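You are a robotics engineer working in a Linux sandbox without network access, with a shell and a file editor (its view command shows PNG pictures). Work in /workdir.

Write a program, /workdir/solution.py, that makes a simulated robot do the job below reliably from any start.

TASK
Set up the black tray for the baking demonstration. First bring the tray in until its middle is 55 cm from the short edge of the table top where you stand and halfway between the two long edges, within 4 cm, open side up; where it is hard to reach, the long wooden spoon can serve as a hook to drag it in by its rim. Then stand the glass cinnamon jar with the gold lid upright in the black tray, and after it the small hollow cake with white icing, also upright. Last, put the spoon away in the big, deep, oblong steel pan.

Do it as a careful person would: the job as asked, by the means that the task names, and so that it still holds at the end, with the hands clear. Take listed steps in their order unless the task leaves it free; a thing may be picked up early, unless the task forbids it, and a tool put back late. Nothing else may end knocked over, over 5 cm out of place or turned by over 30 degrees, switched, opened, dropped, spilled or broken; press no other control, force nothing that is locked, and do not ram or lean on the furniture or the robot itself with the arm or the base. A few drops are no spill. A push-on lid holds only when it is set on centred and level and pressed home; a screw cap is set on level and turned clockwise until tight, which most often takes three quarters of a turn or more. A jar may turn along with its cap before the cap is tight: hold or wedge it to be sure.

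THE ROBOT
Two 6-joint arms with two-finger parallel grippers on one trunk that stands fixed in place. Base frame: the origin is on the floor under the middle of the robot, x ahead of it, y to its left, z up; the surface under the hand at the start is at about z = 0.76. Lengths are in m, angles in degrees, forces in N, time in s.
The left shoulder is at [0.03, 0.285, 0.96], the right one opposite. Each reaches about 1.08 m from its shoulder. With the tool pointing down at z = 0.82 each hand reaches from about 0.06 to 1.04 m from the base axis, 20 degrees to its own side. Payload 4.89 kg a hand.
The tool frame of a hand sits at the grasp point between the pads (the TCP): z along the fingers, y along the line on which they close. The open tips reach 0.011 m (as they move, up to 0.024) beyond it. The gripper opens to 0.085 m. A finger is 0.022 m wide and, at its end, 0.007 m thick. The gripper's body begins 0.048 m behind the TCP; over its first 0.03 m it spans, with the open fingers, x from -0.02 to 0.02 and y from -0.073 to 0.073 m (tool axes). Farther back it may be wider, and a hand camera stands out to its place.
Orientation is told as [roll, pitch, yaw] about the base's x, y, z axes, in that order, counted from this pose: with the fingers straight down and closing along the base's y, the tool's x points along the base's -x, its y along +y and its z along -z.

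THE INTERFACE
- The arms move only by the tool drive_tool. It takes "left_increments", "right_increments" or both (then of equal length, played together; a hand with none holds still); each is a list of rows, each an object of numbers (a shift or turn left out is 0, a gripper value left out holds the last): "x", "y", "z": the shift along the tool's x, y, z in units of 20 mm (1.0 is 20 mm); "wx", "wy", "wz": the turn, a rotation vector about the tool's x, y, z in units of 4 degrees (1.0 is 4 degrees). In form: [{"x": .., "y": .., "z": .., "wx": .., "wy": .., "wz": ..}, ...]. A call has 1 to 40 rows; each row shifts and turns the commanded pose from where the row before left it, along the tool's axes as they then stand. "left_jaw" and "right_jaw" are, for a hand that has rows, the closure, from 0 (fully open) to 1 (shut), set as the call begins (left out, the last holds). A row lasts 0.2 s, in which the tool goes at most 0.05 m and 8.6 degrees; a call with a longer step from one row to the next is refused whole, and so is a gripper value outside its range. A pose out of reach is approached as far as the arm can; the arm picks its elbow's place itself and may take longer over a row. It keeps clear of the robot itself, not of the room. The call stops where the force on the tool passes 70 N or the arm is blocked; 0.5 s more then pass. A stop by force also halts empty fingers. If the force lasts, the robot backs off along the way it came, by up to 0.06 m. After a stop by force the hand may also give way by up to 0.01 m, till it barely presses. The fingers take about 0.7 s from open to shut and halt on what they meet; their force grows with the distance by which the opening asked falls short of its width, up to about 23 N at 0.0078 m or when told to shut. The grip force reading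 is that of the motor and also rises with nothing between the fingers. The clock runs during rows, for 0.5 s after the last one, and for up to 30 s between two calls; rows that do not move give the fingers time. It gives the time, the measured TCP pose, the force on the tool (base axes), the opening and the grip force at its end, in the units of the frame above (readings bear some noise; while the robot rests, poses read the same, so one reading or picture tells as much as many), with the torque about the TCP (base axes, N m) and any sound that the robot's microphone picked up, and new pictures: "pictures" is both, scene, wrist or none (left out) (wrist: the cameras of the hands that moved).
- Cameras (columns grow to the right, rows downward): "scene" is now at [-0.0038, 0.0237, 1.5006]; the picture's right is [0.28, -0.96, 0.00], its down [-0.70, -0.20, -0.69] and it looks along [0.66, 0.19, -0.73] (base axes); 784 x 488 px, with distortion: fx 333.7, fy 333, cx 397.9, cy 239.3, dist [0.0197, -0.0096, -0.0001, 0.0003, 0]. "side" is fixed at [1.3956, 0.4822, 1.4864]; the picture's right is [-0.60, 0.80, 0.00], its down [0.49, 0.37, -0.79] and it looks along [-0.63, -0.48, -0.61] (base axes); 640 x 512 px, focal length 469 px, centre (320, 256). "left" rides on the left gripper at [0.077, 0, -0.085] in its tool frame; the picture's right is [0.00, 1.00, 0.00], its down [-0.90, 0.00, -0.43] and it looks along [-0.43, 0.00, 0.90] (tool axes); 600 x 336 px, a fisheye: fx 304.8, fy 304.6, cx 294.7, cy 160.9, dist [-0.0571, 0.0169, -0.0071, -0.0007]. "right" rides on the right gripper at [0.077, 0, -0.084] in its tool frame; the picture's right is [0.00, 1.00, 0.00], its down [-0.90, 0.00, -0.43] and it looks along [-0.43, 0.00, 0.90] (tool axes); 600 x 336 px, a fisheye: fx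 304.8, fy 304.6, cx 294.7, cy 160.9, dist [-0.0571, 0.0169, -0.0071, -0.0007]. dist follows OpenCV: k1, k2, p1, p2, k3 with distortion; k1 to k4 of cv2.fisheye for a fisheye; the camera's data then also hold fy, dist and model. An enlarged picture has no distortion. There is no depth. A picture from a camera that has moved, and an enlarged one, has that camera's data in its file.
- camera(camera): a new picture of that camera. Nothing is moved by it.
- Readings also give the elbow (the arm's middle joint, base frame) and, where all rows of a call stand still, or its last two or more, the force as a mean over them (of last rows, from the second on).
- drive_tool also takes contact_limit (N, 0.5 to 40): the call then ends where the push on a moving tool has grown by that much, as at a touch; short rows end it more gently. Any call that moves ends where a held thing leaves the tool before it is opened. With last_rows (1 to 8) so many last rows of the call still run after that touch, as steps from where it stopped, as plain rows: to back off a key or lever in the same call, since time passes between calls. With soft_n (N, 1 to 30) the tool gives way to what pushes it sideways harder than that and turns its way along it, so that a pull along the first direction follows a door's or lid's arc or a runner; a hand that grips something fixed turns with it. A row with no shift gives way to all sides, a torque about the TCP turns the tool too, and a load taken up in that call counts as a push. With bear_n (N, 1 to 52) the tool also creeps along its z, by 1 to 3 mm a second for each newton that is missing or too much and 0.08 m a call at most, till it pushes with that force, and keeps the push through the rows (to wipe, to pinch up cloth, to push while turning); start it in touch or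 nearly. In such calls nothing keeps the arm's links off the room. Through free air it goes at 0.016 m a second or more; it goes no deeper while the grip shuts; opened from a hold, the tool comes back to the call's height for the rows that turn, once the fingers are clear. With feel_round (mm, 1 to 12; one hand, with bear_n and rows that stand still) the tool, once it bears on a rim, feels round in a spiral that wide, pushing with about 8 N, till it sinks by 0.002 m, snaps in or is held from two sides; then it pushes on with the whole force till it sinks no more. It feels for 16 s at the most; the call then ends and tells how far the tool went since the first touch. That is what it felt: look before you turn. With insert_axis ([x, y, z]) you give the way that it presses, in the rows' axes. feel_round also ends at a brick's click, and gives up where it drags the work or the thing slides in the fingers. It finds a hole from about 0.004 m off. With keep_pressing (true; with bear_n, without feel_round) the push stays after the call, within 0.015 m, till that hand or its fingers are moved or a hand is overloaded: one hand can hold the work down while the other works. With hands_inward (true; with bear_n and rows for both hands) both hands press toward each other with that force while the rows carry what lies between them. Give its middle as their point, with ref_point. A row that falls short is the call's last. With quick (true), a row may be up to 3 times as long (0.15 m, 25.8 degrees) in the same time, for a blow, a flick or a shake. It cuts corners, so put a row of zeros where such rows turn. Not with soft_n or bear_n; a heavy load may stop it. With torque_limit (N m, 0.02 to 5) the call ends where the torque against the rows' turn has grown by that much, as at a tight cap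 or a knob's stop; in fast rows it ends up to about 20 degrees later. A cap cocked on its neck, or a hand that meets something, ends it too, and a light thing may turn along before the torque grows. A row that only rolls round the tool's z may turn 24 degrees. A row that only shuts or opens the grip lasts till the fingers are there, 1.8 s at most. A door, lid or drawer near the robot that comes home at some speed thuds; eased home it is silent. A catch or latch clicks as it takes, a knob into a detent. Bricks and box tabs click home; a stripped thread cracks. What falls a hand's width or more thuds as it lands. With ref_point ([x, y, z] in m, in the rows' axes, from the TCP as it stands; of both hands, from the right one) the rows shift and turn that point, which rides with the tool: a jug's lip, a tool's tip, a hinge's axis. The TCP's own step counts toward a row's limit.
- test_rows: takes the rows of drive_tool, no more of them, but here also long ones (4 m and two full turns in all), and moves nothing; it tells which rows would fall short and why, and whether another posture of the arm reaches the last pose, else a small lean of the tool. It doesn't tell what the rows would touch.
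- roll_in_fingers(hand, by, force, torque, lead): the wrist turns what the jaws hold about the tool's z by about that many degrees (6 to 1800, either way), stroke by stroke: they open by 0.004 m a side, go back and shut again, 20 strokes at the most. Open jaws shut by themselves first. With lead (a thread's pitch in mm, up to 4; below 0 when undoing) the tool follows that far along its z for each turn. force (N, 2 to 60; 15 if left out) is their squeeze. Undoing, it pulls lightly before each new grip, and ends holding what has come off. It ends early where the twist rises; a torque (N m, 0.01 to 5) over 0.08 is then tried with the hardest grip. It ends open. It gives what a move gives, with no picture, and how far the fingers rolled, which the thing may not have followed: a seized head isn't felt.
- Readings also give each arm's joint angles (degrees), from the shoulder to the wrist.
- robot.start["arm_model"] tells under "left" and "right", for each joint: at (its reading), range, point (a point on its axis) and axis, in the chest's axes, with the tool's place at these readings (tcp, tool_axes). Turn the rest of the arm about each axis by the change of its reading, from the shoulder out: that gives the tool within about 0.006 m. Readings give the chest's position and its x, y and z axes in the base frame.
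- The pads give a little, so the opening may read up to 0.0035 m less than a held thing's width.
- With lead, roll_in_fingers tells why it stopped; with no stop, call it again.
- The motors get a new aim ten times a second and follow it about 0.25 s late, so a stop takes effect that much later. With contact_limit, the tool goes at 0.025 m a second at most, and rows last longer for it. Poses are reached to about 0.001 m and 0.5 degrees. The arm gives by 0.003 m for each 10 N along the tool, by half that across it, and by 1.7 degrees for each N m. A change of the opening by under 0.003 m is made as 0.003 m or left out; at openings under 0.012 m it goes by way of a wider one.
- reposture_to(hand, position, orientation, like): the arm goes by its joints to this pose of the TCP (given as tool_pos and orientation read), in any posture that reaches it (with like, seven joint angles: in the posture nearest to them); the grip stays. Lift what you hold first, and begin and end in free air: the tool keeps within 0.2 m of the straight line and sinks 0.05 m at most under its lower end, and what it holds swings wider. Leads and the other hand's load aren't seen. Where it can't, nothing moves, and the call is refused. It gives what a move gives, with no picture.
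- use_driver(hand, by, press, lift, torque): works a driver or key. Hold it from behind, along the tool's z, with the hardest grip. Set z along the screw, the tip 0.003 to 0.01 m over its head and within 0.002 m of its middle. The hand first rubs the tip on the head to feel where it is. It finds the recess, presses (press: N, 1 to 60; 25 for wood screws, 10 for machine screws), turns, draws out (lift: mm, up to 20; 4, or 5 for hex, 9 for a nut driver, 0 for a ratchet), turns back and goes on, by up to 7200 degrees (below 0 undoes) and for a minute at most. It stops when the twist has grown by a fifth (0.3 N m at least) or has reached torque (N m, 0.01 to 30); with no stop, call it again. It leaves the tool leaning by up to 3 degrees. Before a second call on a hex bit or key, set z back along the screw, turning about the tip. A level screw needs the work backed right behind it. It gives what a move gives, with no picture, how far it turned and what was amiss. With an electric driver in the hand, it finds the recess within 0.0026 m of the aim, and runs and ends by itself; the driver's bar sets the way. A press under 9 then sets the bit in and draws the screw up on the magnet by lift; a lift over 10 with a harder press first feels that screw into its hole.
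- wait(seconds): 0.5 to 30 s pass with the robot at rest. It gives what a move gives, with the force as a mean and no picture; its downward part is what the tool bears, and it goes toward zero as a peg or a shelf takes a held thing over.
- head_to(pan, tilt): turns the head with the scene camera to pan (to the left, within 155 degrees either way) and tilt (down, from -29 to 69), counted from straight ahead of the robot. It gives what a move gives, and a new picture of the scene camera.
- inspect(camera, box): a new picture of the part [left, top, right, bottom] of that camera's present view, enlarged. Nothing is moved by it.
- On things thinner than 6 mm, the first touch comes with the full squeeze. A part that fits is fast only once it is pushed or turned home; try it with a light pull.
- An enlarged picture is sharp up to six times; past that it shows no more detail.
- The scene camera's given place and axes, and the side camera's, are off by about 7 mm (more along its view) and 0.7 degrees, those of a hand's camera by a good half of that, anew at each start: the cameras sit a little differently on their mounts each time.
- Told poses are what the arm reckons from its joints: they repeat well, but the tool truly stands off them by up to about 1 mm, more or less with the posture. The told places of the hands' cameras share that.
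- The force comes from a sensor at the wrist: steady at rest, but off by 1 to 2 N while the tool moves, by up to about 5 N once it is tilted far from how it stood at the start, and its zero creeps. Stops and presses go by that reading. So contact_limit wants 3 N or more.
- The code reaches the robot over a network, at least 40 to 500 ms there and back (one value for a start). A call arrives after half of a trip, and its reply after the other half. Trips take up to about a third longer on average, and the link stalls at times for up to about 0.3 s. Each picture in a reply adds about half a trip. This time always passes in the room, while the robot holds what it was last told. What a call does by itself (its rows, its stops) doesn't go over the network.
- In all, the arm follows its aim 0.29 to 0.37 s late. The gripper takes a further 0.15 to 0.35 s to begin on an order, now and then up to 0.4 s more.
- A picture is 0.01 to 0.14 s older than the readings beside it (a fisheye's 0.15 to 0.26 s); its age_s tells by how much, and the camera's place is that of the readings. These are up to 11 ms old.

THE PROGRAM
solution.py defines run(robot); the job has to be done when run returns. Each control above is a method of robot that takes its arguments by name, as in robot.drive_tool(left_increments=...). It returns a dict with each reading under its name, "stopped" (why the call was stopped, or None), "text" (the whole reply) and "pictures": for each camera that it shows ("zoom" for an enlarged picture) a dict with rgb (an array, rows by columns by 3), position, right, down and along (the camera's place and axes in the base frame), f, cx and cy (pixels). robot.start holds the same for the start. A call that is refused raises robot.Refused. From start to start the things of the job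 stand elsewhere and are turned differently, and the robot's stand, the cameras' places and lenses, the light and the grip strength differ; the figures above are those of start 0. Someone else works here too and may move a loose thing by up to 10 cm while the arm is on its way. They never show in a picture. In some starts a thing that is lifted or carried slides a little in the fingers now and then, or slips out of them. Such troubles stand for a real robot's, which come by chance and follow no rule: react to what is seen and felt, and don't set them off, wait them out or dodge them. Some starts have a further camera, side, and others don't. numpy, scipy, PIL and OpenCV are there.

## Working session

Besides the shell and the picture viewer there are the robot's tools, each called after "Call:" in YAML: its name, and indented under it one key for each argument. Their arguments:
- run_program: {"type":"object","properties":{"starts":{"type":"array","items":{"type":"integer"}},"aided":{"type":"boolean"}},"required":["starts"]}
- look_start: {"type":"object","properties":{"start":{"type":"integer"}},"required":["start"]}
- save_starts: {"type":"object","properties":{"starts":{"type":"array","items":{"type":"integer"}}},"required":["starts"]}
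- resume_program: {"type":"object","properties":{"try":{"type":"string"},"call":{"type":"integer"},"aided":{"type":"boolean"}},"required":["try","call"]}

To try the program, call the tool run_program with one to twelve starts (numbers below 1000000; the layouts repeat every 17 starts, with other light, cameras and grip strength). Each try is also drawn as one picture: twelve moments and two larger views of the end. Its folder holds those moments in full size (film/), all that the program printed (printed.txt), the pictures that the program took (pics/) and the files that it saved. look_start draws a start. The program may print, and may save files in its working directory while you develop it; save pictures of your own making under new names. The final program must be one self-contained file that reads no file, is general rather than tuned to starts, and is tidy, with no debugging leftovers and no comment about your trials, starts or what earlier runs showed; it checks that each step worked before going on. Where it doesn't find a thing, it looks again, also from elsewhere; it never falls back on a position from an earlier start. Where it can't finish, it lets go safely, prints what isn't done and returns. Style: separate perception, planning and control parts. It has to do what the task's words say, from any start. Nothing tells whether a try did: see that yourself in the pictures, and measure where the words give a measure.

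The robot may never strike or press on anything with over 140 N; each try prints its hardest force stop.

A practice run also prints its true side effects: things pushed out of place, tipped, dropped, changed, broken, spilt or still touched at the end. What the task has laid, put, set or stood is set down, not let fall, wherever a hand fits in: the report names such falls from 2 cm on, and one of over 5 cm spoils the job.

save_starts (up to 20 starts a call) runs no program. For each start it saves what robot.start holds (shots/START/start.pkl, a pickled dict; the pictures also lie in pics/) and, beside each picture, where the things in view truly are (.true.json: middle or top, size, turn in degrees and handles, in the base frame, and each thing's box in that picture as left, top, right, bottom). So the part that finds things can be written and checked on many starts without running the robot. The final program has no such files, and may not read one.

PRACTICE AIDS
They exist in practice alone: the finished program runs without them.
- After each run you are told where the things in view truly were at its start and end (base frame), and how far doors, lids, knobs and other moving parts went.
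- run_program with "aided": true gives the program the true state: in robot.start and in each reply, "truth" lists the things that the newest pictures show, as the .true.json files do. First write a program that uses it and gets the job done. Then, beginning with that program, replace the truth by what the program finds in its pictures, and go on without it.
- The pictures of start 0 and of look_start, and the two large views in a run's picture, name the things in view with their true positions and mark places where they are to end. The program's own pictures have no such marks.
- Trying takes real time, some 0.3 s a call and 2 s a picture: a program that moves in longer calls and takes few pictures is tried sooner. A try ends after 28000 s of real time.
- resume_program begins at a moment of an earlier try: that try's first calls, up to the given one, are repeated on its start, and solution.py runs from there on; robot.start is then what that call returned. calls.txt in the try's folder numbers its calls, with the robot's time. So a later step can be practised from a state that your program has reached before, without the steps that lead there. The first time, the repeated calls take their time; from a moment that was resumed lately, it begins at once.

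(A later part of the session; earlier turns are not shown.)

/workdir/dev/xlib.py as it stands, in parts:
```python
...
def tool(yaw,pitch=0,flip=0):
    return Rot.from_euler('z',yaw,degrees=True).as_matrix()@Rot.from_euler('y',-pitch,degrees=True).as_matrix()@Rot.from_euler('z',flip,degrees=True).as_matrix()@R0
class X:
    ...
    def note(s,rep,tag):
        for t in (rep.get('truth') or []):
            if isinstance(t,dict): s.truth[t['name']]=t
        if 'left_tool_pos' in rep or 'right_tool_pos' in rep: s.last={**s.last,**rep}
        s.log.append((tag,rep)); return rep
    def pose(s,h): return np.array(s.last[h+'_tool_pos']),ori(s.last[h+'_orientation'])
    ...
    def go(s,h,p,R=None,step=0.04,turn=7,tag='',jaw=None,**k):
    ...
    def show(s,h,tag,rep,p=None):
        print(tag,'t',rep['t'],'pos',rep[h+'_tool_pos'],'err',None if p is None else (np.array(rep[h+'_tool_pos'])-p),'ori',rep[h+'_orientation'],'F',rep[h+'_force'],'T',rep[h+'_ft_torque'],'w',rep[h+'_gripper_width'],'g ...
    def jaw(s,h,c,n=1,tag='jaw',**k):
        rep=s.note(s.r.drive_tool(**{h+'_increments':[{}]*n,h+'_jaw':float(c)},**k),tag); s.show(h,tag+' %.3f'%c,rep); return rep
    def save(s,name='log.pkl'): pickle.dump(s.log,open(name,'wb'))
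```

```bash
cd /workdir; ls runs runs/002_start0 runs/002_start0/pics; head -c 6000 runs/002_start0/printed.txt | grep -v "^left_\|^right_\|^chest"; grep "^jaw\|^cake" runs/002_start0/printed.txt | sed 's/pos.*T \[/[/' | head -24; python3 -c "
import cv2,glob,numpy as np
f=sorted(glob.glob('runs/002_start0/pics/*.png')); print(f)
ims=[cv2.imread(x) for x in f if ('left' in x or 'right' in x) and '000' not in x]
print(len(ims))
ims=[i for i in ims if i.shape[0]==336][:6]
cv2.imwrite('/tmp/a.png',np.vstack([np.hstack(ims[i:i+2]) for i in (0,2,4)]))
"
```

```text
runs:
002_start0

runs/002_start0:
calls.txt
film
film.png
log.pkl
pics
printed.txt
solution.py

runs/002_start0/pics:
000_left.json
000_left.png
000_right.json
000_right.png
000_scene.json
000_scene.png
000_side.json
000_side.png
001_left.json
001_left.png
003_right.json
003_right.png
005_right.json
005_right.png
006_right.json
006_right.png
006_scene.json
006_scene.png
007_zoom.json
007_zoom.png
024_right.json
024_right.png
034_right.json
034_right.png
038_right.json
038_right.png
<class 'list'> [{'name': 'black tray', 'centre': [1.016, -0.014, 0.791], 'size': [0.3, 0.22, 0.06], 'yaw': -156.0, 'tilt': 0, 'foot_top_z': [0.761, 0.821]}, {'name': 'skirted table top', 'top': [1.145, 0.0, 0.76], 'size': [1.74, 0.6], 'yaw': 180.0}, {'name': 'sealed cinnamon jar', 'centre': [0.705, -0.294, 0.808],
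spoon t 1.6 pos [0.5377, 0.1507, 1.0001] err [-0.0003  0.0007  0.0001] ori [0.0, 0.1, 0.0] F [-0.1, 0.2, 0.5] T [-0.04, -0.02, 0.02] w 0.0851 g 0.0 stop None
t: 1.6
left joints allow a turn about the tool's z of: [190.0, -160.0]
head pan, tilt: [16.1, 46.7]
park t 4.2 pos [0.449, 0.4493, 1.1495] err [-0.001  -0.0007 -0.0005] ori [-0.2, -0.1, 0.0] F [-0.2, -0.7, -0.2] T [0.09, -0.02, -0.04] w 0.0851 g 0.0 stop None
pan t 6.5 pos [0.3591, -0.1299, 1.0493] err [-0.0009  0.0001 -0.0007] ori [-0.1, -0.1, -0.1] F [-0.3, -0.1, -0.3] T [0.03, -0.02, 0.0] w 0.0851 g 0.1 stop None
jar t 9.3 pos [0.6764, -0.2939, 0.9494] err [ 0.0014  0.0001 -0.0006] ori [0.0, 0.2, 0.0] F [-0.8, 0.2, -0.5] T [-0.04, -0.11, 0.01] w 0.0851 g 0.0 stop None
cake t 11.3 pos [0.8994, -0.2931, 0.9304] err [-0.0006  0.0009  0.0004] ori [0.0, 0.1, -0.1] F [-0.2, 0.1, -0.1] T [-0.03, -0.04, 0.0] w 0.0851 g 0.0 stop None
3.53 times; it has an f, cx and cy of its own {'position': array([ 0.8222, -0.2936,  1.0143]), 'right': array([0.002, 1.   , 0.   ]), 'down': array([ 0.9036, -0.0017,  0.4283]), 'along': array([ 0.4283, -0.0008, -0.9036]), 'f': 1075.8, 'cx': 279.0, 'cy': 303.2, 'age_s': 0.213} (600, 600, 3)
jaw 0.100 t 12.8 pos [0.8994, -0.2933, 0.9303] err None ori [0.0, 0.0, -0.1] F [-0.4, -0.4, 0.1] T [0.04, -0.05, 0.0] w 0.0773 g 0.0 stop None
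jaw 0.200 t 14.4 pos [0.8994, -0.2933, 0.9303] err None ori [0.0, 0.0, -0.1] F [-0.3, -0.4, 0.1] T [0.05, -0.04, 0.0] w 0.0681 g 0.0 stop None
jaw 0.250 t 15.8 pos [0.8994, -0.2933, 0.9303] err None ori [0.0, 0.0, -0.1] F [-0.3, -0.5, 0.1] T [0.06, -0.04, 0.0] w 0.0639 g 0.0 stop None
jaw 0.300 t 17.1 pos [0.8994, -0.2933, 0.9304] err None ori [0.0, 0.0, -0.1] F [-0.4, -0.4, 0.1] T [0.05, -0.06, 0.0] w 0.06 g 0.0 stop None
jaw 0.350 t 18.2 pos [0.8994, -0.2934, 0.9304] err None ori [0.0, 0.0, -0.1] F [-0.3, -0.4, -0.1] T [0.06, -0.04, 0.0] w 0.0552 g 0.0 stop None
jaw 0.400 t 19.9 pos [0.8995, -0.2934, 0.9304] err None ori [0.0, 0.0, -0.1] F [-0.4, -0.3, 0.0] T [0.03, -0.05, 0.0] w 0.0513 g 0.1 stop None
jaw 0.500 t 21.2 pos [0.8995, -0.2934, 0.9305] err None ori [0.0, 0.0, -0.1] F [-0.3, -0.3, 0.0] T [0.03, -0.05, 0.0] w 0.0432 g 0.2 stop None
jaw 0.600 t 22.4 pos [0.8995, -0.2934, 0.9305] err None ori [0.0, 0.0, -0.1] F [-0.4, -0.3, 0.0] T [0.04, -0.06, 0.0] w 0.034 g 0.0 stop None
jaw 0.800 t 23.7 pos [0.8995, -0.2934, 0.9305] err None ori [0.0, 0.0, -0.1] F [-0.2, -0.6, 0.1] T [0.07, -0.03, 0.01] w 0.0173 g 0.1 stop None
jaw 1.000 t 25.1 pos [0.8993, -0.2928, 0.9304] err None ori [0.0, 0.0, -0.1] F [-0.5, -0.3, -0.1] T [0.03, -0.08, -0.01] w 0.0 g 18.4 stop None
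jaw 0.300 t 26.6 pos [0.8993, -0.2928, 0.9305] err None ori [0.0, 0.0, -0.1] F [-0.6, -0.3, 0.0] T [0.04, -0.09, 0.0] w 0.0596 g 0.0 stop None
jaw 0.000 t 28.0 pos [0.8993, -0.2928, 0.9305] err None ori [0.0, 0.0, -0.1] F [-0.5, -0.4, 0.0] T [0.05, -0.07, 0.0] w 0.0851 g 0.0 stop None
cake t 29.3 pos [0.9306, -0.2942, 0.9001] err [ 0.0006 -0.0002  0.0001] ori [0.0, 0.1, -0.1] F [-0.1, -0.4, -0.2] T [0.06, -0.02, 0.0] w 0.0851 g 0.0 stop None
cake down t 31.0 pos [0.9306, -0.2941, 0.8149] err [ 0.0006 -0.0001 -0.0001] ori [0.0, 0.0, 0.4] F [-0.4, -0.2, 0.1] T [0.03, -0.07, 0.01] w 0.0851 g 0.1 stop None
jaw 0.200 t 32.4 pos [0.9306, -0.2941, 0.8147] err None ori [0.0, 0.0, 0.4] F [-0.5, 0.0, 0.2] T [0.01, -0.07, 0.01] w 0.0683 g 0.1 stop None
jaw 0.240 t 34.0 pos [0.9306, -0.294, 0.8147] err None ori [0.0, 0.0, 0.4] F [-0.5, -0.1, 0.2] T [0.03, -0.08, 0.01] w 0.0651 g 0.1 stop None
jaw 0.280 t 35.6 pos [0.9306, -0.2941, 0.8147] err None ori [0.0, 0.0, 0.4] F [-0.6, 0.1, 0.2] T [-0.01, -0.08, 0.01] w 0.0612 g 0.0 stop None
jaw 0.320 t 37.5 pos [0.9306, -0.294, 0.815] err None ori [0.0, 0.0, 0.4] F [-0.2, 0.0, 0.2] T [0.0, -0.03, 0.01] w 0.0596 g 0.0 stop stopped in row 1 (right hand): the held thing left the tool; the commanded pose is now the measured one
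jaw 0.360 t 38.8 pos [0.9307, -0.2942, 0.8158] err None ori [0.0, -0.1, 0.4] F [-0.1, -0.4, 1.9] T [0.02, -0.02, -0.01] w 0.0552 g 1.1 stop None
jaw 0.400 t 40.2 pos [0.9307, -0.2942, 0.8154] err None ori [-0.1, -0.1, 0.4] F [-0.2, -0.4, 1.9] T [0.01, -0.01, -0.01] w 0.052 g 4.0 stop None
jaw 0.440 t 41.3 pos [0.9306, -0.2939, 0.8155] err None ori [-0.1, -0.1, 0.4] F [-0.2, 1.1, 0.7] T [0.01, 0.0, 0.0] w 0.0497 g 5.3 stop None
t: 41.3
cake t 11.3 [-0.03, -0.04, 0.0] w 0.0851 g 0.0 stop None
jaw 0.100 t 12.8 [0.04, -0.05, 0.0] w 0.0773 g 0.0 stop None
jaw 0.200 t 14.4 [0.05, -0.04, 0.0] w 0.0681 g 0.0 stop None
jaw 0.250 t 15.8 [0.06, -0.04, 0.0] w 0.0639 g 0.0 stop None
jaw 0.300 t 17.1 [0.05, -0.06, 0.0] w 0.06 g 0.0 stop None
jaw 0.350 t 18.2 [0.06, -0.04, 0.0] w 0.0552 g 0.0 stop None
jaw 0.400 t 19.9 [0.03, -0.05, 0.0] w 0.0513 g 0.1 stop None
jaw 0.500 t 21.2 [0.03, -0.05, 0.0] w 0.0432 g 0.2 stop None
jaw 0.600 t 22.4 [0.04, -0.06, 0.0] w 0.034 g 0.0 stop None
jaw 0.800 t 23.7 [0.07, -0.03, 0.01] w 0.0173 g 0.1 stop None
jaw 1.000 t 25.1 [0.03, -0.08, -0.01] w 0.0 g 18.4 stop None
jaw 0.300 t 26.6 [0.04, -0.09, 0.0] w 0.0596 g 0.0 stop None
jaw 0.000 t 28.0 [0.05, -0.07, 0.0] w 0.0851 g 0.0 stop None
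cake t 29.3 [0.06, -0.02, 0.0] w 0.0851 g 0.0 stop None
cake down t 31.0 [0.03, -0.07, 0.01] w 0.0851 g 0.1 stop None
jaw 0.200 t 32.4 [0.01, -0.07, 0.01] w 0.0683 g 0.1 stop None
jaw 0.240 t 34.0 [0.03, -0.08, 0.01] w 0.0651 g 0.1 stop None
jaw 0.280 t 35.6 [-0.01, -0.08, 0.01] w 0.0612 g 0.0 stop None
jaw 0.320 t 37.5 [0.0, -0.03, 0.01] w 0.0596 g 0.0 stop stopped in row 1 (right hand): the held thing left the tool; the commanded pose is now the measured one
jaw 0.360 t 38.8 [0.02, -0.02, -0.01] w 0.0552 g 1.1 stop None
jaw 0.400 t 40.2 [0.01, -0.01, -0.01] w 0.052 g 4.0 stop None
jaw 0.440 t 41.3 [0.01, 0.0, 0.0] w 0.0497 g 5.3 stop None
cake up t 42.3 [0.02, -0.04, -0.02] w 0.0492 g 4.7 stop None
cake down t 43.3 [0.03, -0.02, 0.01] w 0.0492 g 5.0 stop None
['runs/002_start0/pics/000_left.png', 'runs/002_start0/pics/000_right.png', 'runs/002_start0/pics/000_scene.png', 'runs/002_start0/pics/000_side.png', 'runs/002_start0/pics/001_left.png', 'runs/002_start0/pics/003_right.png', 'runs/002_start0/pics/005_right.png', 'runs/002_start0/pics/006_right.png', 'runs/002_start0/pics/006_scene.png', 'runs/002_start0/pics/007_zoom.png', 'runs/002_start0/pics/024_right.png', 'runs/002_start0/pics/034_right.png', 'runs/002_start0/pics/038_right.png']
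7
```

View /tmp/a.png

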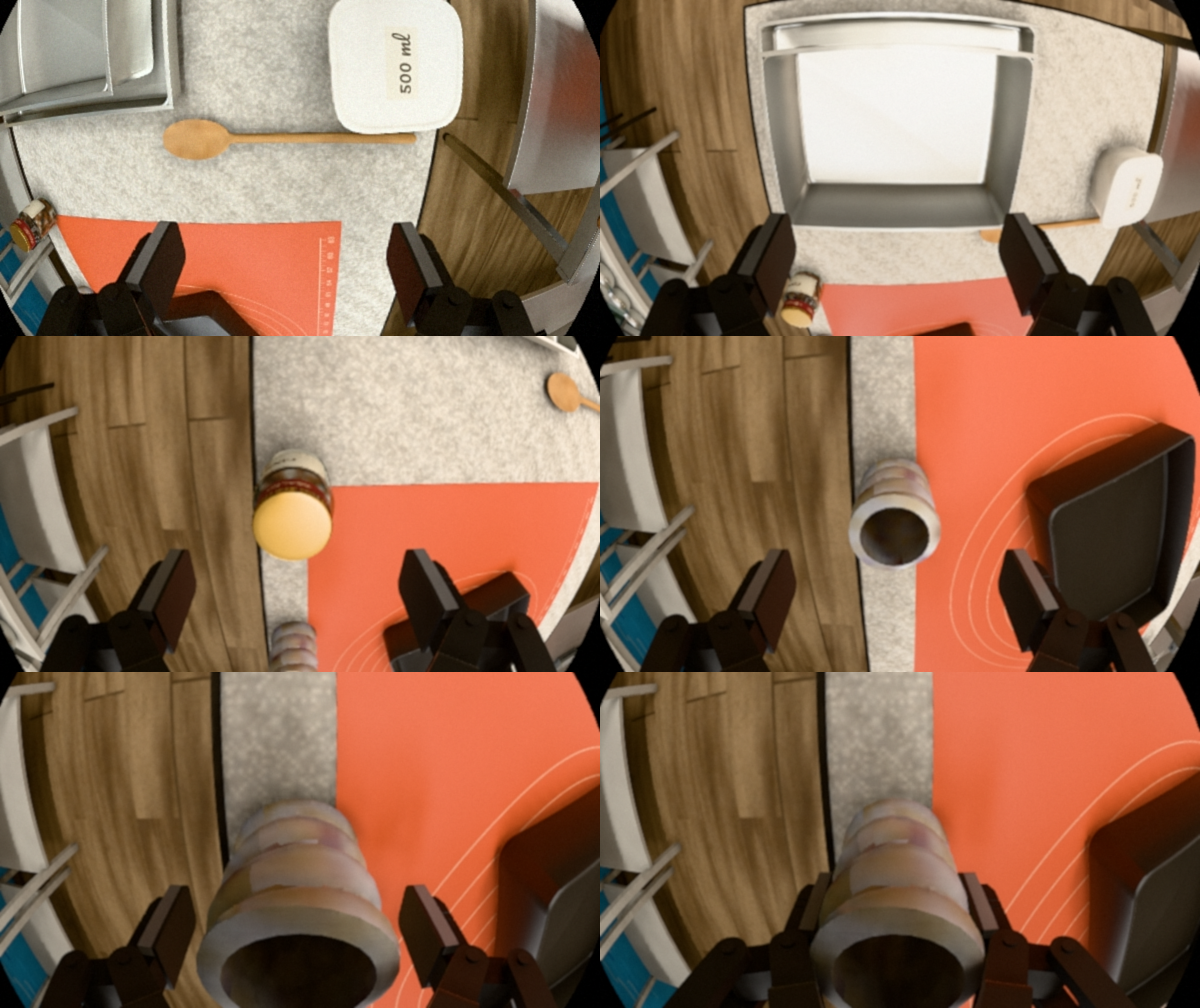

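```bash
cd /workdir; cat > dev/e2.py <<'E'
def run(robot):
    x=X(robot); T=x.truth
    def tr():
        x.note(robot.camera(camera='side'),'side')
        for n in ('black tray','baking mat','sealed cinnamon jar','wooden spoon'):
            if n in T: print('   ',{k:v for k,v in T[n].items() if k not in('box','size')})
    c=np.array(T['black tray']['centre']); yaw=(T['black tray']['yaw']+90)%180-90
    u=np.array([np.cos(np.radians(yaw)),np.sin(np.radians(yaw)),0]); 
    x.go('left',[0.45,0.45,1.15],tool(0),tag='park')
    g=c-u*0.148; R=tool(yaw+90)
    x.go('right',[g[0],g[1],1.0],R,tag='over',jaw=0.5,pictures='wrist')
    x.go('right',[g[0],g[1],0.86],R,tag='over',pictures='wrist')
    x.go('right',[g[0],g[1],0.80],R,step=0.015,tag='down',contact_limit=6)
    x.jaw('right',1.0,pictures='wrist'); tr()
    p,_=x.pose('right')
    for k in range(1,5):
        x.go('right',p+np.array([-0.03*k,0,0]),R,step=0.008,tag='drag')
    tr()
    p,_=x.pose('right')
    for k in range(1,4):
        rep=x.go('right',p+np.array([0,0,0.008*k]),R,step=0.004,tag='lift'); x.show('right','wait',x.note(robot.wait(seconds=0.5),'w'))
    tr()
    x.go('right',p+np.array([-0.1,0.014,0.024]),R,step=0.008,tag='carry'); tr()
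    x.go('right',p+np.array([-0.1,0.014,0.0]),R,step=0.004,tag='down',contact_limit=8)
    x.jaw('right',0.5)
    p,_=x.pose('right')
    x.go('right',p+np.array([0,0,0.2]),R,tag='up'); tr()
    jar=np.array(T['sealed cinnamon jar']['centre']); c=np.array(T['black tray']['centre'])
    R=tool(0)
    x.go('right',[jar[0],jar[1],0.95],R,tag='jar',jaw=0)
    x.go('right',[jar[0],jar[1],0.825],R,step=0.02,tag='jar down',contact_limit=6)
    x.jaw('right',1.0,pictures='wrist')
    x.go('right',[jar[0],jar[1],0.91],R,step=0.02,tag='jar up'); x.show('right','wait',x.note(robot.wait(seconds=0.5),'w'))
    x.go('right',[c[0]+0.05,c[1]+0.02,0.91],R,step=0.02,tag='jar over',pictures='wrist'); tr()
    x.go('right',[c[0]+0.05,c[1]+0.02,0.81],R,step=0.01,tag='jar set',contact_limit=4)
    x.jaw('right',0.0)
    x.go('right',[c[0]+0.05,c[1]+0.02,1.0],R,step=0.02,tag='up',pictures='wrist'); tr()
    x.go('right',[0.45,-0.45,1.15],tool(0),tag='park')
    sp=np.array(T['wooden spoon']['centre']); R=tool(90)
    x.go('left',[sp[0],sp[1],0.90],R,tag='spoon',jaw=0.5,pictures='wrist')
    x.go('left',[sp[0],sp[1],0.80],R,tag='spoon')
    x.go('left',[sp[0],sp[1],0.76],R,step=0.01,tag='spoon',contact_limit=4)
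    p,_=x.pose('left')
    x.go('left',p+[0,0,0.004],R,tag='back')
    x.jaw('left',1.0,pictures='wrist')
    x.go('left',p+[0,0,0.15],R,step=0.02,tag='up',pictures='wrist'); tr()
    pan=np.array(T['deep steel pan']['centre']); R=tool(90-35.5)
    x.go('left',[pan[0],pan[1],0.92],R,step=0.02,tag='pan',pictures='wrist'); tr()
    x.go('left',[pan[0],pan[1],0.77],R,step=0.01,tag='pan down',contact_limit=4,pictures='wrist'); tr()
    x.jaw('left',0.6)
    x.go('left',[pan[0],pan[1],1.0],R,step=0.02,tag='up',pictures='wrist'); tr()
    x.save()
E
cat dev/xlib.py dev/e2.py > solution.py
```

```text
(no output)
```

Call:
run_program:
  starts: [0]
  aided: true

```text
start 0: the program ran to its end; ended at 98 s after 50 calls; force stops 0; side effects: none; picture: runs/003_start0/film.png
truly, at the start (base frame, m): black tray middle [1.016, -0.014, 0.791], turned -156.0 degrees; skirted table top top [1.145, 0.0, 0.76], turned 180.0 degrees; sealed cinnamon jar middle [0.705, -0.294, 0.808], turned -38.0 degrees; mini iced cake middle [0.93, -0.294, 0.802], turned -152.0 degrees; wooden spoon middle [0.578, 0.15, 0.768], turned -90.0 degrees; deep steel pan middle [0.4, -0.13, 0.814], turned -90.0 degrees; lidded tub lid middle [0.485, 0.25, 0.824], turned -175.0 degrees; lidded tub middle [0.485, 0.25, 0.793], turned -175.0 degrees; steel tray middle [0.4, -0.13, 0.78], turned -90.0 degrees
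truly, at the end (base frame, m): black tray middle [0.796, 0.001, 0.791], turned -156.0 degrees; skirted table top top [1.145, 0.0, 0.76], turned 180.0 degrees; sealed cinnamon jar middle [0.847, 0.023, 0.813], turned -37.0 degrees; mini iced cake middle [0.93, -0.294, 0.802], turned -152.0 degrees; wooden spoon middle [0.4, -0.129, 0.776], turned -125.0 degrees; deep steel pan middle [0.4, -0.13, 0.814], turned -90.0 degrees; steel tray middle [0.4, -0.13, 0.78], turned -90.0 degrees; lidded tub lid middle [0.485, 0.25, 0.824], turned -175.0 degrees; lidded tub middle [0.485, 0.25, 0.793], turned -175.0 degrees
761], [1.386, 0.241, 0.761], [0.697, 0.218, 0.761]], 'top_z': 0.761, 'own_corners': [[1.386, 0.241, 0.761], [0.697, 0.218, 0.761], [0.714, -0.282, 0.761], [1.403, -0.258, 0.761]], 'lies_open': 1.0}
    {'name': 'sealed cinnamon jar', 'centre': [0.847, 0.023, 0.813], 'yaw': -37.0, 'tilt': 0, 'foot_top_z': [0.765, 0.86]}
    {'name': 'wooden spoon', 'centre': [0.401, -0.131, 0.9], 'yaw': -125.0, 'tilt': 0, 'foot_top_z': [0.891, 0.909], 'handles': [[0.435, -0.083, 0.899]]}
pan down t 93.3 pos [0.4004, -0.1296, 0.7935] err [0.0004 0.0004 0.0235] ori [-0.2, -0.3, 54.5] F [0.1, 0.4, 2.3] T [-0.07, -0.13, 0.04] w 0.0113 g 22.7 stop stopped in row 14 (left hand): the force on the tool changed by as much as was asked; the commanded pose now lies on the row's line, as far along as the tool got
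    {'name': 'black tray', 'centre': [0.796, 0.001, 0.791], 'yaw': -156.0, 'tilt': 0, 'foot_top_z': [0.761, 0.821]}
    {'name': 'baking mat', 'centre': [1.05, -0.02, 0.761], 'corners': [[0.714, -0.282, 0.761], [1.403, -0.258, 0.761], [1.386, 0.241, 0.761], [0.697, 0.218, 0.761]], 'top_z': 0.761, 'own_corners': [[1.386, 0.241, 0.761], [0.697, 0.218, 0.761], [0.714, -0.282, 0.761], [1.403, -0.258, 0.761]], 'lies_open': 1.0}
    {'name': 'sealed cinnamon jar', 'centre': [0.847, 0.023, 0.813], 'yaw': -37.0, 'tilt': 0, 'foot_top_z': [0.765, 0.86]}
    {'name': 'wooden spoon', 'centre': [0.4, -0.13, 0.776], 'yaw': -125.0, 'tilt': 2, 'foot_top_z': [0.767, 0.785], 'handles': [[0.435, -0.081, 0.774]]}
jaw 0.600 t 94.8 pos [0.4004, -0.1295, 0.7935] err None ori [-0.2, -0.3, 54.5] F [-0.1, 0.5, 1.0] T [-0.08, -0.03, 0.0] w 0.034 g 0.0 stop None
up t 97.8 pos [0.4003, -0.13, 1.0005] err [0.0003 0.     0.0005] ori [0.3, -0.1, 54.5] F [-0.1, 0.3, 0.1] T [-0.05, -0.01, -0.01] w 0.034 g 0.0 stop None
    {'name': 'black tray', 'centre': [0.796, 0.001, 0.791], 'yaw': -156.0, 'tilt': 0, 'foot_top_z': [0.761, 0.821]}
    {'name': 'baking mat', 'centre': [1.05, -0.02, 0.761], 'corners': [[0.714, -0.282, 0.761], [1.403, -0.258, 0.761], [1.386, 0.241, 0.761], [0.697, 0.218, 0.761]], 'top_z': 0.761, 'own_corners': [[1.386, 0.241, 0.761], [0.697, 0.218, 0.761], [0.714, -0.282, 0.761], [1.403, -0.258, 0.761]], 'lies_open': 1.0}
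    {'name': 'sealed cinnamon jar', 'centre': [0.847, 0.023, 0.813], 'yaw': -37.0, 'tilt': 0, 'foot_top_z': [0.765, 0.86]}
    {'name': 'wooden spoon', 'centre': [0.4, -0.129, 0.776], 'yaw': -125.0, 'tilt': 2, 'foot_top_z': [0.767, 0.785], 'handles': [[0.435, -0.081, 0.774]]}
```

```bash
cd /workdir; grep -v "baking mat" runs/003_start0/printed.txt | sed 's/err \[[^]]*\]//; s/err None//; s/stop None//; s/(.* hand).*//' | awk '!seen[$0]++' | cut -c1-190 | head -62; python3 -c "
import cv2,glob,numpy as np
f=sorted(glob.glob('runs/003_start0/pics/*.png'))
f=[x for x in f if ('left' in x or 'right' in x) and '000' not in x[-14:]]
print([x[-13:] for x in f])
ims=[cv2.imread(x) for x in f]
ims=[ims[i] for i in (1,2,4,5,7,9,10,11)]
cv2.imwrite('/tmp/a.png',np.vstack([np.hstack(ims[i:i+2]) for i in (0,2,4,6)]))
"
```

```text
park t 2.4 pos [0.4494, 0.4505, 1.1497]  ori [-0.2, -0.1, 0.0] F [0.3, -0.4, 0.3] T [0.05, 0.02, -0.01] w 0.0851 g 0.1 
over t 6.5 pos [0.869, -0.0838, 1.0047]  ori [-0.2, 0.2, 109.4] F [0.1, 0.0, 0.2] T [0.0, 0.03, 0.01] w 0.0423 g 0.0 
over t 8.1 pos [0.8805, -0.0735, 0.8595]  ori [0.3, -0.3, 114.0] F [0.0, -0.3, 0.2] T [0.04, 0.01, 0.01] w 0.0423 g 0.1 
down t 11.3 pos [0.8808, -0.0746, 0.7997]  ori [-0.3, -0.2, 113.9] F [-0.6, 0.1, 0.4] T [-0.01, -0.08, 0.02] w 0.0423 g 0.1 
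jaw 1.000 t 13.5 pos [0.8808, -0.0744, 0.7998]  ori [-0.2, 0.3, 113.9] F [-0.1, -0.2, -0.1] T [-0.02, -0.06, -0.02] w 0.0039 g 20.2 
    {'name': 'black tray', 'centre': [1.016, -0.014, 0.791], 'yaw': -156.0, 'tilt': 0, 'foot_top_z': [0.761, 0.822]}
    {'name': 'sealed cinnamon jar', 'centre': [0.705, -0.294, 0.808], 'yaw': -38.0, 'tilt': 2, 'foot_top_z': [0.76, 0.857]}
    {'name': 'wooden spoon', 'centre': [0.578, 0.15, 0.768], 'yaw': -90.0, 'tilt': 0, 'foot_top_z': [0.76, 0.776], 'handles': [[0.578, 0.209, 0.766]]}
drag t 15.2 pos [0.8507, -0.074, 0.8]  ori [0.0, -0.1, 113.8] F [-2.3, 0.3, 9.2] T [0.02, 0.03, 0.05] w 0.0039 g 20.1 
drag t 17.7 pos [0.8216, -0.0757, 0.7997]  ori [-0.1, -0.1, 114.4] F [0.4, 0.1, 0.3] T [-0.03, 0.11, 0.03] w 0.0039 g 20.2 
drag t 19.2 pos [0.7905, -0.0741, 0.7996]  ori [-0.2, 0.0, 113.6] F [-0.2, -0.2, 0.3] T [-0.07, -0.16, -0.01] w 0.0039 g 20.4 
drag t 20.8 pos [0.7607, -0.0738, 0.7992]  ori [0.4, -0.1, 114.1] F [0.2, -0.3, 0.0] T [0.01, -0.06, -0.13] w 0.0039 g 20.0 
    {'name': 'black tray', 'centre': [0.896, -0.013, 0.791], 'yaw': -156.0, 'tilt': 0, 'foot_top_z': [0.761, 0.822]}
lift t 22.2 pos [0.7611, -0.0742, 0.8058]  ori [0.6, -0.1, 114.1] F [-0.5, 0.2, -2.8] T [-0.21, 0.29, -0.02] w 0.0039 g 20.1 
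wait t 23.3 pos [0.7613, -0.0742, 0.8059]  ori [0.6, -0.1, 114.1] F [-0.4, -0.1, -2.8] T [-0.17, 0.29, -0.01] w 0.0039 g 19.9 
lift t 24.8 pos [0.7604, -0.074, 0.8162]  ori [-0.3, 0.2, 114.1] F [-0.2, 0.0, -3.3] T [-0.18, 0.36, -0.01] w 0.0039 g 19.8 
wait t 25.9 pos [0.76, -0.0741, 0.8161]  ori [-0.6, 0.4, 114.1] F [-0.2, -0.2, -3.2] T [-0.15, 0.37, 0.0] w 0.0039 g 20.3 
lift t 27.1 pos [0.7612, -0.074, 0.8236]  ori [-0.4, -0.1, 114.1] F [0.0, 0.1, -3.4] T [-0.2, 0.4, -0.01] w 0.0039 g 20.6 
wait t 28.1 pos [0.7608, -0.0742, 0.8234]  ori [-0.4, -0.1, 114.1] F [-0.2, -0.1, -3.5] T [-0.16, 0.37, -0.01] w 0.0039 g 20.6 
    {'name': 'black tray', 'centre': [0.896, -0.013, 0.814], 'yaw': -156.0, 'tilt': 0, 'foot_top_z': [0.783, 0.846]}
carry t 32.5 pos [0.6605, -0.0593, 0.8245]  ori [0.2, -0.1, 114.1] F [0.2, -0.2, -2.9] T [-0.14, 0.44, -0.02] w 0.0039 g 19.9 
    {'name': 'black tray', 'centre': [0.795, 0.002, 0.814], 'yaw': -156.0, 'tilt': 1, 'foot_top_z': [0.781, 0.847]}
down t 35.0 pos [0.6608, -0.0601, 0.7999]  ori [-0.4, -0.1, 114.1] F [0.0, -0.1, -0.9] T [-0.02, 0.1, 0.01] w 0.0039 g 20.1 
jaw 0.500 t 36.5 pos [0.6609, -0.06, 0.7997]  ori [-0.1, -0.1, 113.8] F [-0.1, -0.1, 0.0] T [0.03, -0.02, 0.01] w 0.0428 g 0.0 
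up t 38.5 pos [0.6605, -0.0598, 0.9995]  ori [-0.1, -0.1, 113.8] F [-0.3, -0.3, -0.5] T [0.03, -0.02, -0.01] w 0.0428 g 0.0 
    {'name': 'black tray', 'centre': [0.796, 0.001, 0.791], 'yaw': -156.0, 'tilt': 0, 'foot_top_z': [0.761, 0.821]}
jar t 42.8 pos [0.7059, -0.2939, 0.9503]  ori [-0.1, 0.1, 0.4] F [-0.3, 0.2, 0.3] T [-0.03, -0.02, 0.0] w 0.0851 g 0.0 
jar down t 48.5 pos [0.7053, -0.2944, 0.8253]  ori [-0.1, 0.2, -0.1] F [-0.1, -0.3, 0.2] T [0.05, -0.01, 0.01] w 0.0851 g 0.0 
jaw 1.000 t 50.8 pos [0.7053, -0.2944, 0.8255]  ori [-0.1, 0.1, -0.1] F [-0.2, 0.0, 0.1] T [0.02, -0.02, 0.01] w 0.0639 g 22.8 
jar up t 52.6 pos [0.7049, -0.2937, 0.9098]  ori [-0.1, 0.1, -0.1] F [-0.3, 0.0, -2.6] T [0.0, -0.03, -0.01] w 0.0639 g 22.6 
wait t 53.7 pos [0.7048, -0.2936, 0.9098]  ori [-0.1, 0.1, -0.1] F [-0.2, 0.2, -2.6] T [-0.02, -0.03, -0.01] w 0.0639 g 22.5 
jar over t 58.1 pos [0.845, 0.0216, 0.9099]  ori [-0.1, -0.1, -0.1] F [-0.1, -0.3, -2.6] T [0.04, -0.03, 0.0] w 0.0639 g 22.8 
    {'name': 'sealed cinnamon jar', 'centre': [0.845, 0.022, 0.893], 'yaw': -38.0, 'tilt': 2, 'foot_top_z': [0.844, 0.942]}
jar set t 62.5 pos [0.8464, 0.0215, 0.831]  ori [-0.1, -0.2, -0.1] F [-0.2, 0.2, -1.2] T [-0.03, -0.04, 0.01] w 0.0639 g 22.7 stop stopped in row 9 
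jaw 0.000 t 64.0 pos [0.8463, 0.0216, 0.831]  ori [0.2, -0.1, 0.3] F [-0.2, 0.0, 0.1] T [-0.01, -0.01, 0.01] w 0.0851 g 0.0 
up t 66.0 pos [0.8441, 0.0203, 0.9343]  ori [0.2, -0.2, 0.3] F [-0.5, -0.3, -0.2] T [0.05, -0.06, -0.01] w 0.0851 g 0.0 
    {'name': 'sealed cinnamon jar', 'centre': [0.847, 0.023, 0.813], 'yaw': -37.0, 'tilt': 0, 'foot_top_z': [0.765, 0.86]}
park t 70.5 pos [0.4471, -0.4476, 1.1478]  ori [0.0, -0.3, -0.2] F [-0.5, 0.0, 0.0] T [0.0, -0.05, 0.01] w 0.0851 g 0.1 
spoon t 73.9 pos [0.5778, 0.1495, 0.9]  ori [0.1, -0.2, 90.0] F [-0.2, 0.5, 0.7] T [-0.12, -0.03, 0.0] w 0.0432 g 0.1 
spoon t 75.3 pos [0.5781, 0.1499, 0.8003]  ori [0.0, 0.2, 89.9] F [-0.2, 0.2, 0.8] T [-0.04, -0.03, 0.01] w 0.0432 g 0.1 
spoon t 77.1 pos [0.5779, 0.1499, 0.7827]  ori [0.0, 0.2, 89.9] F [-1.7, 0.1, 4.3] T [-0.07, 0.15, 0.04] w 0.0368 g 1.5 stop stopped in row 4 
back t 78.8 pos [0.5783, 0.1501, 0.7857]  ori [0.0, 0.2, 89.9] F [-0.2, 0.2, 0.5] T [-0.04, -0.05, -0.01] w 0.0432 g 0.2 
jaw 1.000 t 80.3 pos [0.5783, 0.1501, 0.7857]  ori [0.1, 0.1, 90.0] F [0.3, 0.7, 0.4] T [-0.11, -0.01, 0.0] w 0.0115 g 22.5 
up t 82.7 pos [0.5772, 0.1498, 0.933]  ori [0.1, 0.0, 89.9] F [0.2, 0.1, -0.7] T [-0.01, 0.01, -0.02] w 0.0115 g 22.1 
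    {'name': 'wooden spoon', 'centre': [0.577, 0.15, 0.915], 'yaw': -90.0, 'tilt': 0, 'foot_top_z': [0.907, 0.924], 'handles': [[0.577, 0.209, 0.914]]}
pan t 87.0 pos [0.4012, -0.1314, 0.9181]  ori [-0.3, -0.2, 54.9] F [0.5, 0.7, -0.4] T [-0.08, 0.07, -0.01] w 0.0115 g 23.1 
    {'name': 'wooden spoon', 'centre': [0.401, -0.131, 0.9], 'yaw': -125.0, 'tilt': 0, 'foot_top_z': [0.891, 0.909], 'handles': [[0.435, -0.083, 0.899]]}
pan down t 93.3 pos [0.4004, -0.1296, 0.7935]  ori [-0.2, -0.3, 54.5] F [0.1, 0.4, 2.3] T [-0.07, -0.13, 0.04] w 0.0113 g 22.7 stop stopped in row 14 
    {'name': 'wooden spoon', 'centre': [0.4, -0.13, 0.776], 'yaw': -125.0, 'tilt': 2, 'foot_top_z': [0.767, 0.785], 'handles': [[0.435, -0.081, 0.774]]}
jaw 0.600 t 94.8 pos [0.4004, -0.1295, 0.7935]  ori [-0.2, -0.3, 54.5] F [-0.1, 0.5, 1.0] T [-0.08, -0.03, 0.0] w 0.034 g 0.0 
up t 97.8 pos [0.4003, -0.13, 1.0005]  ori [0.3, -0.1, 54.5] F [-0.1, 0.3, 0.1] T [-0.05, -0.01, -0.01] w 0.034 g 0.0 
    {'name': 'wooden spoon', 'centre': [0.4, -0.129, 0.776], 'yaw': -125.0, 'tilt': 2, 'foot_top_z': [0.767, 0.785], 'handles': [[0.435, -0.081, 0.774]]}
['002_right.png', '004_right.png', '006_right.png', '034_right.png', '038_right.png', '043_right.png', '/047_left.png', '/052_left.png', '/053_left.png', '/056_left.png', '/058_left.png', '/062_left.png']
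```

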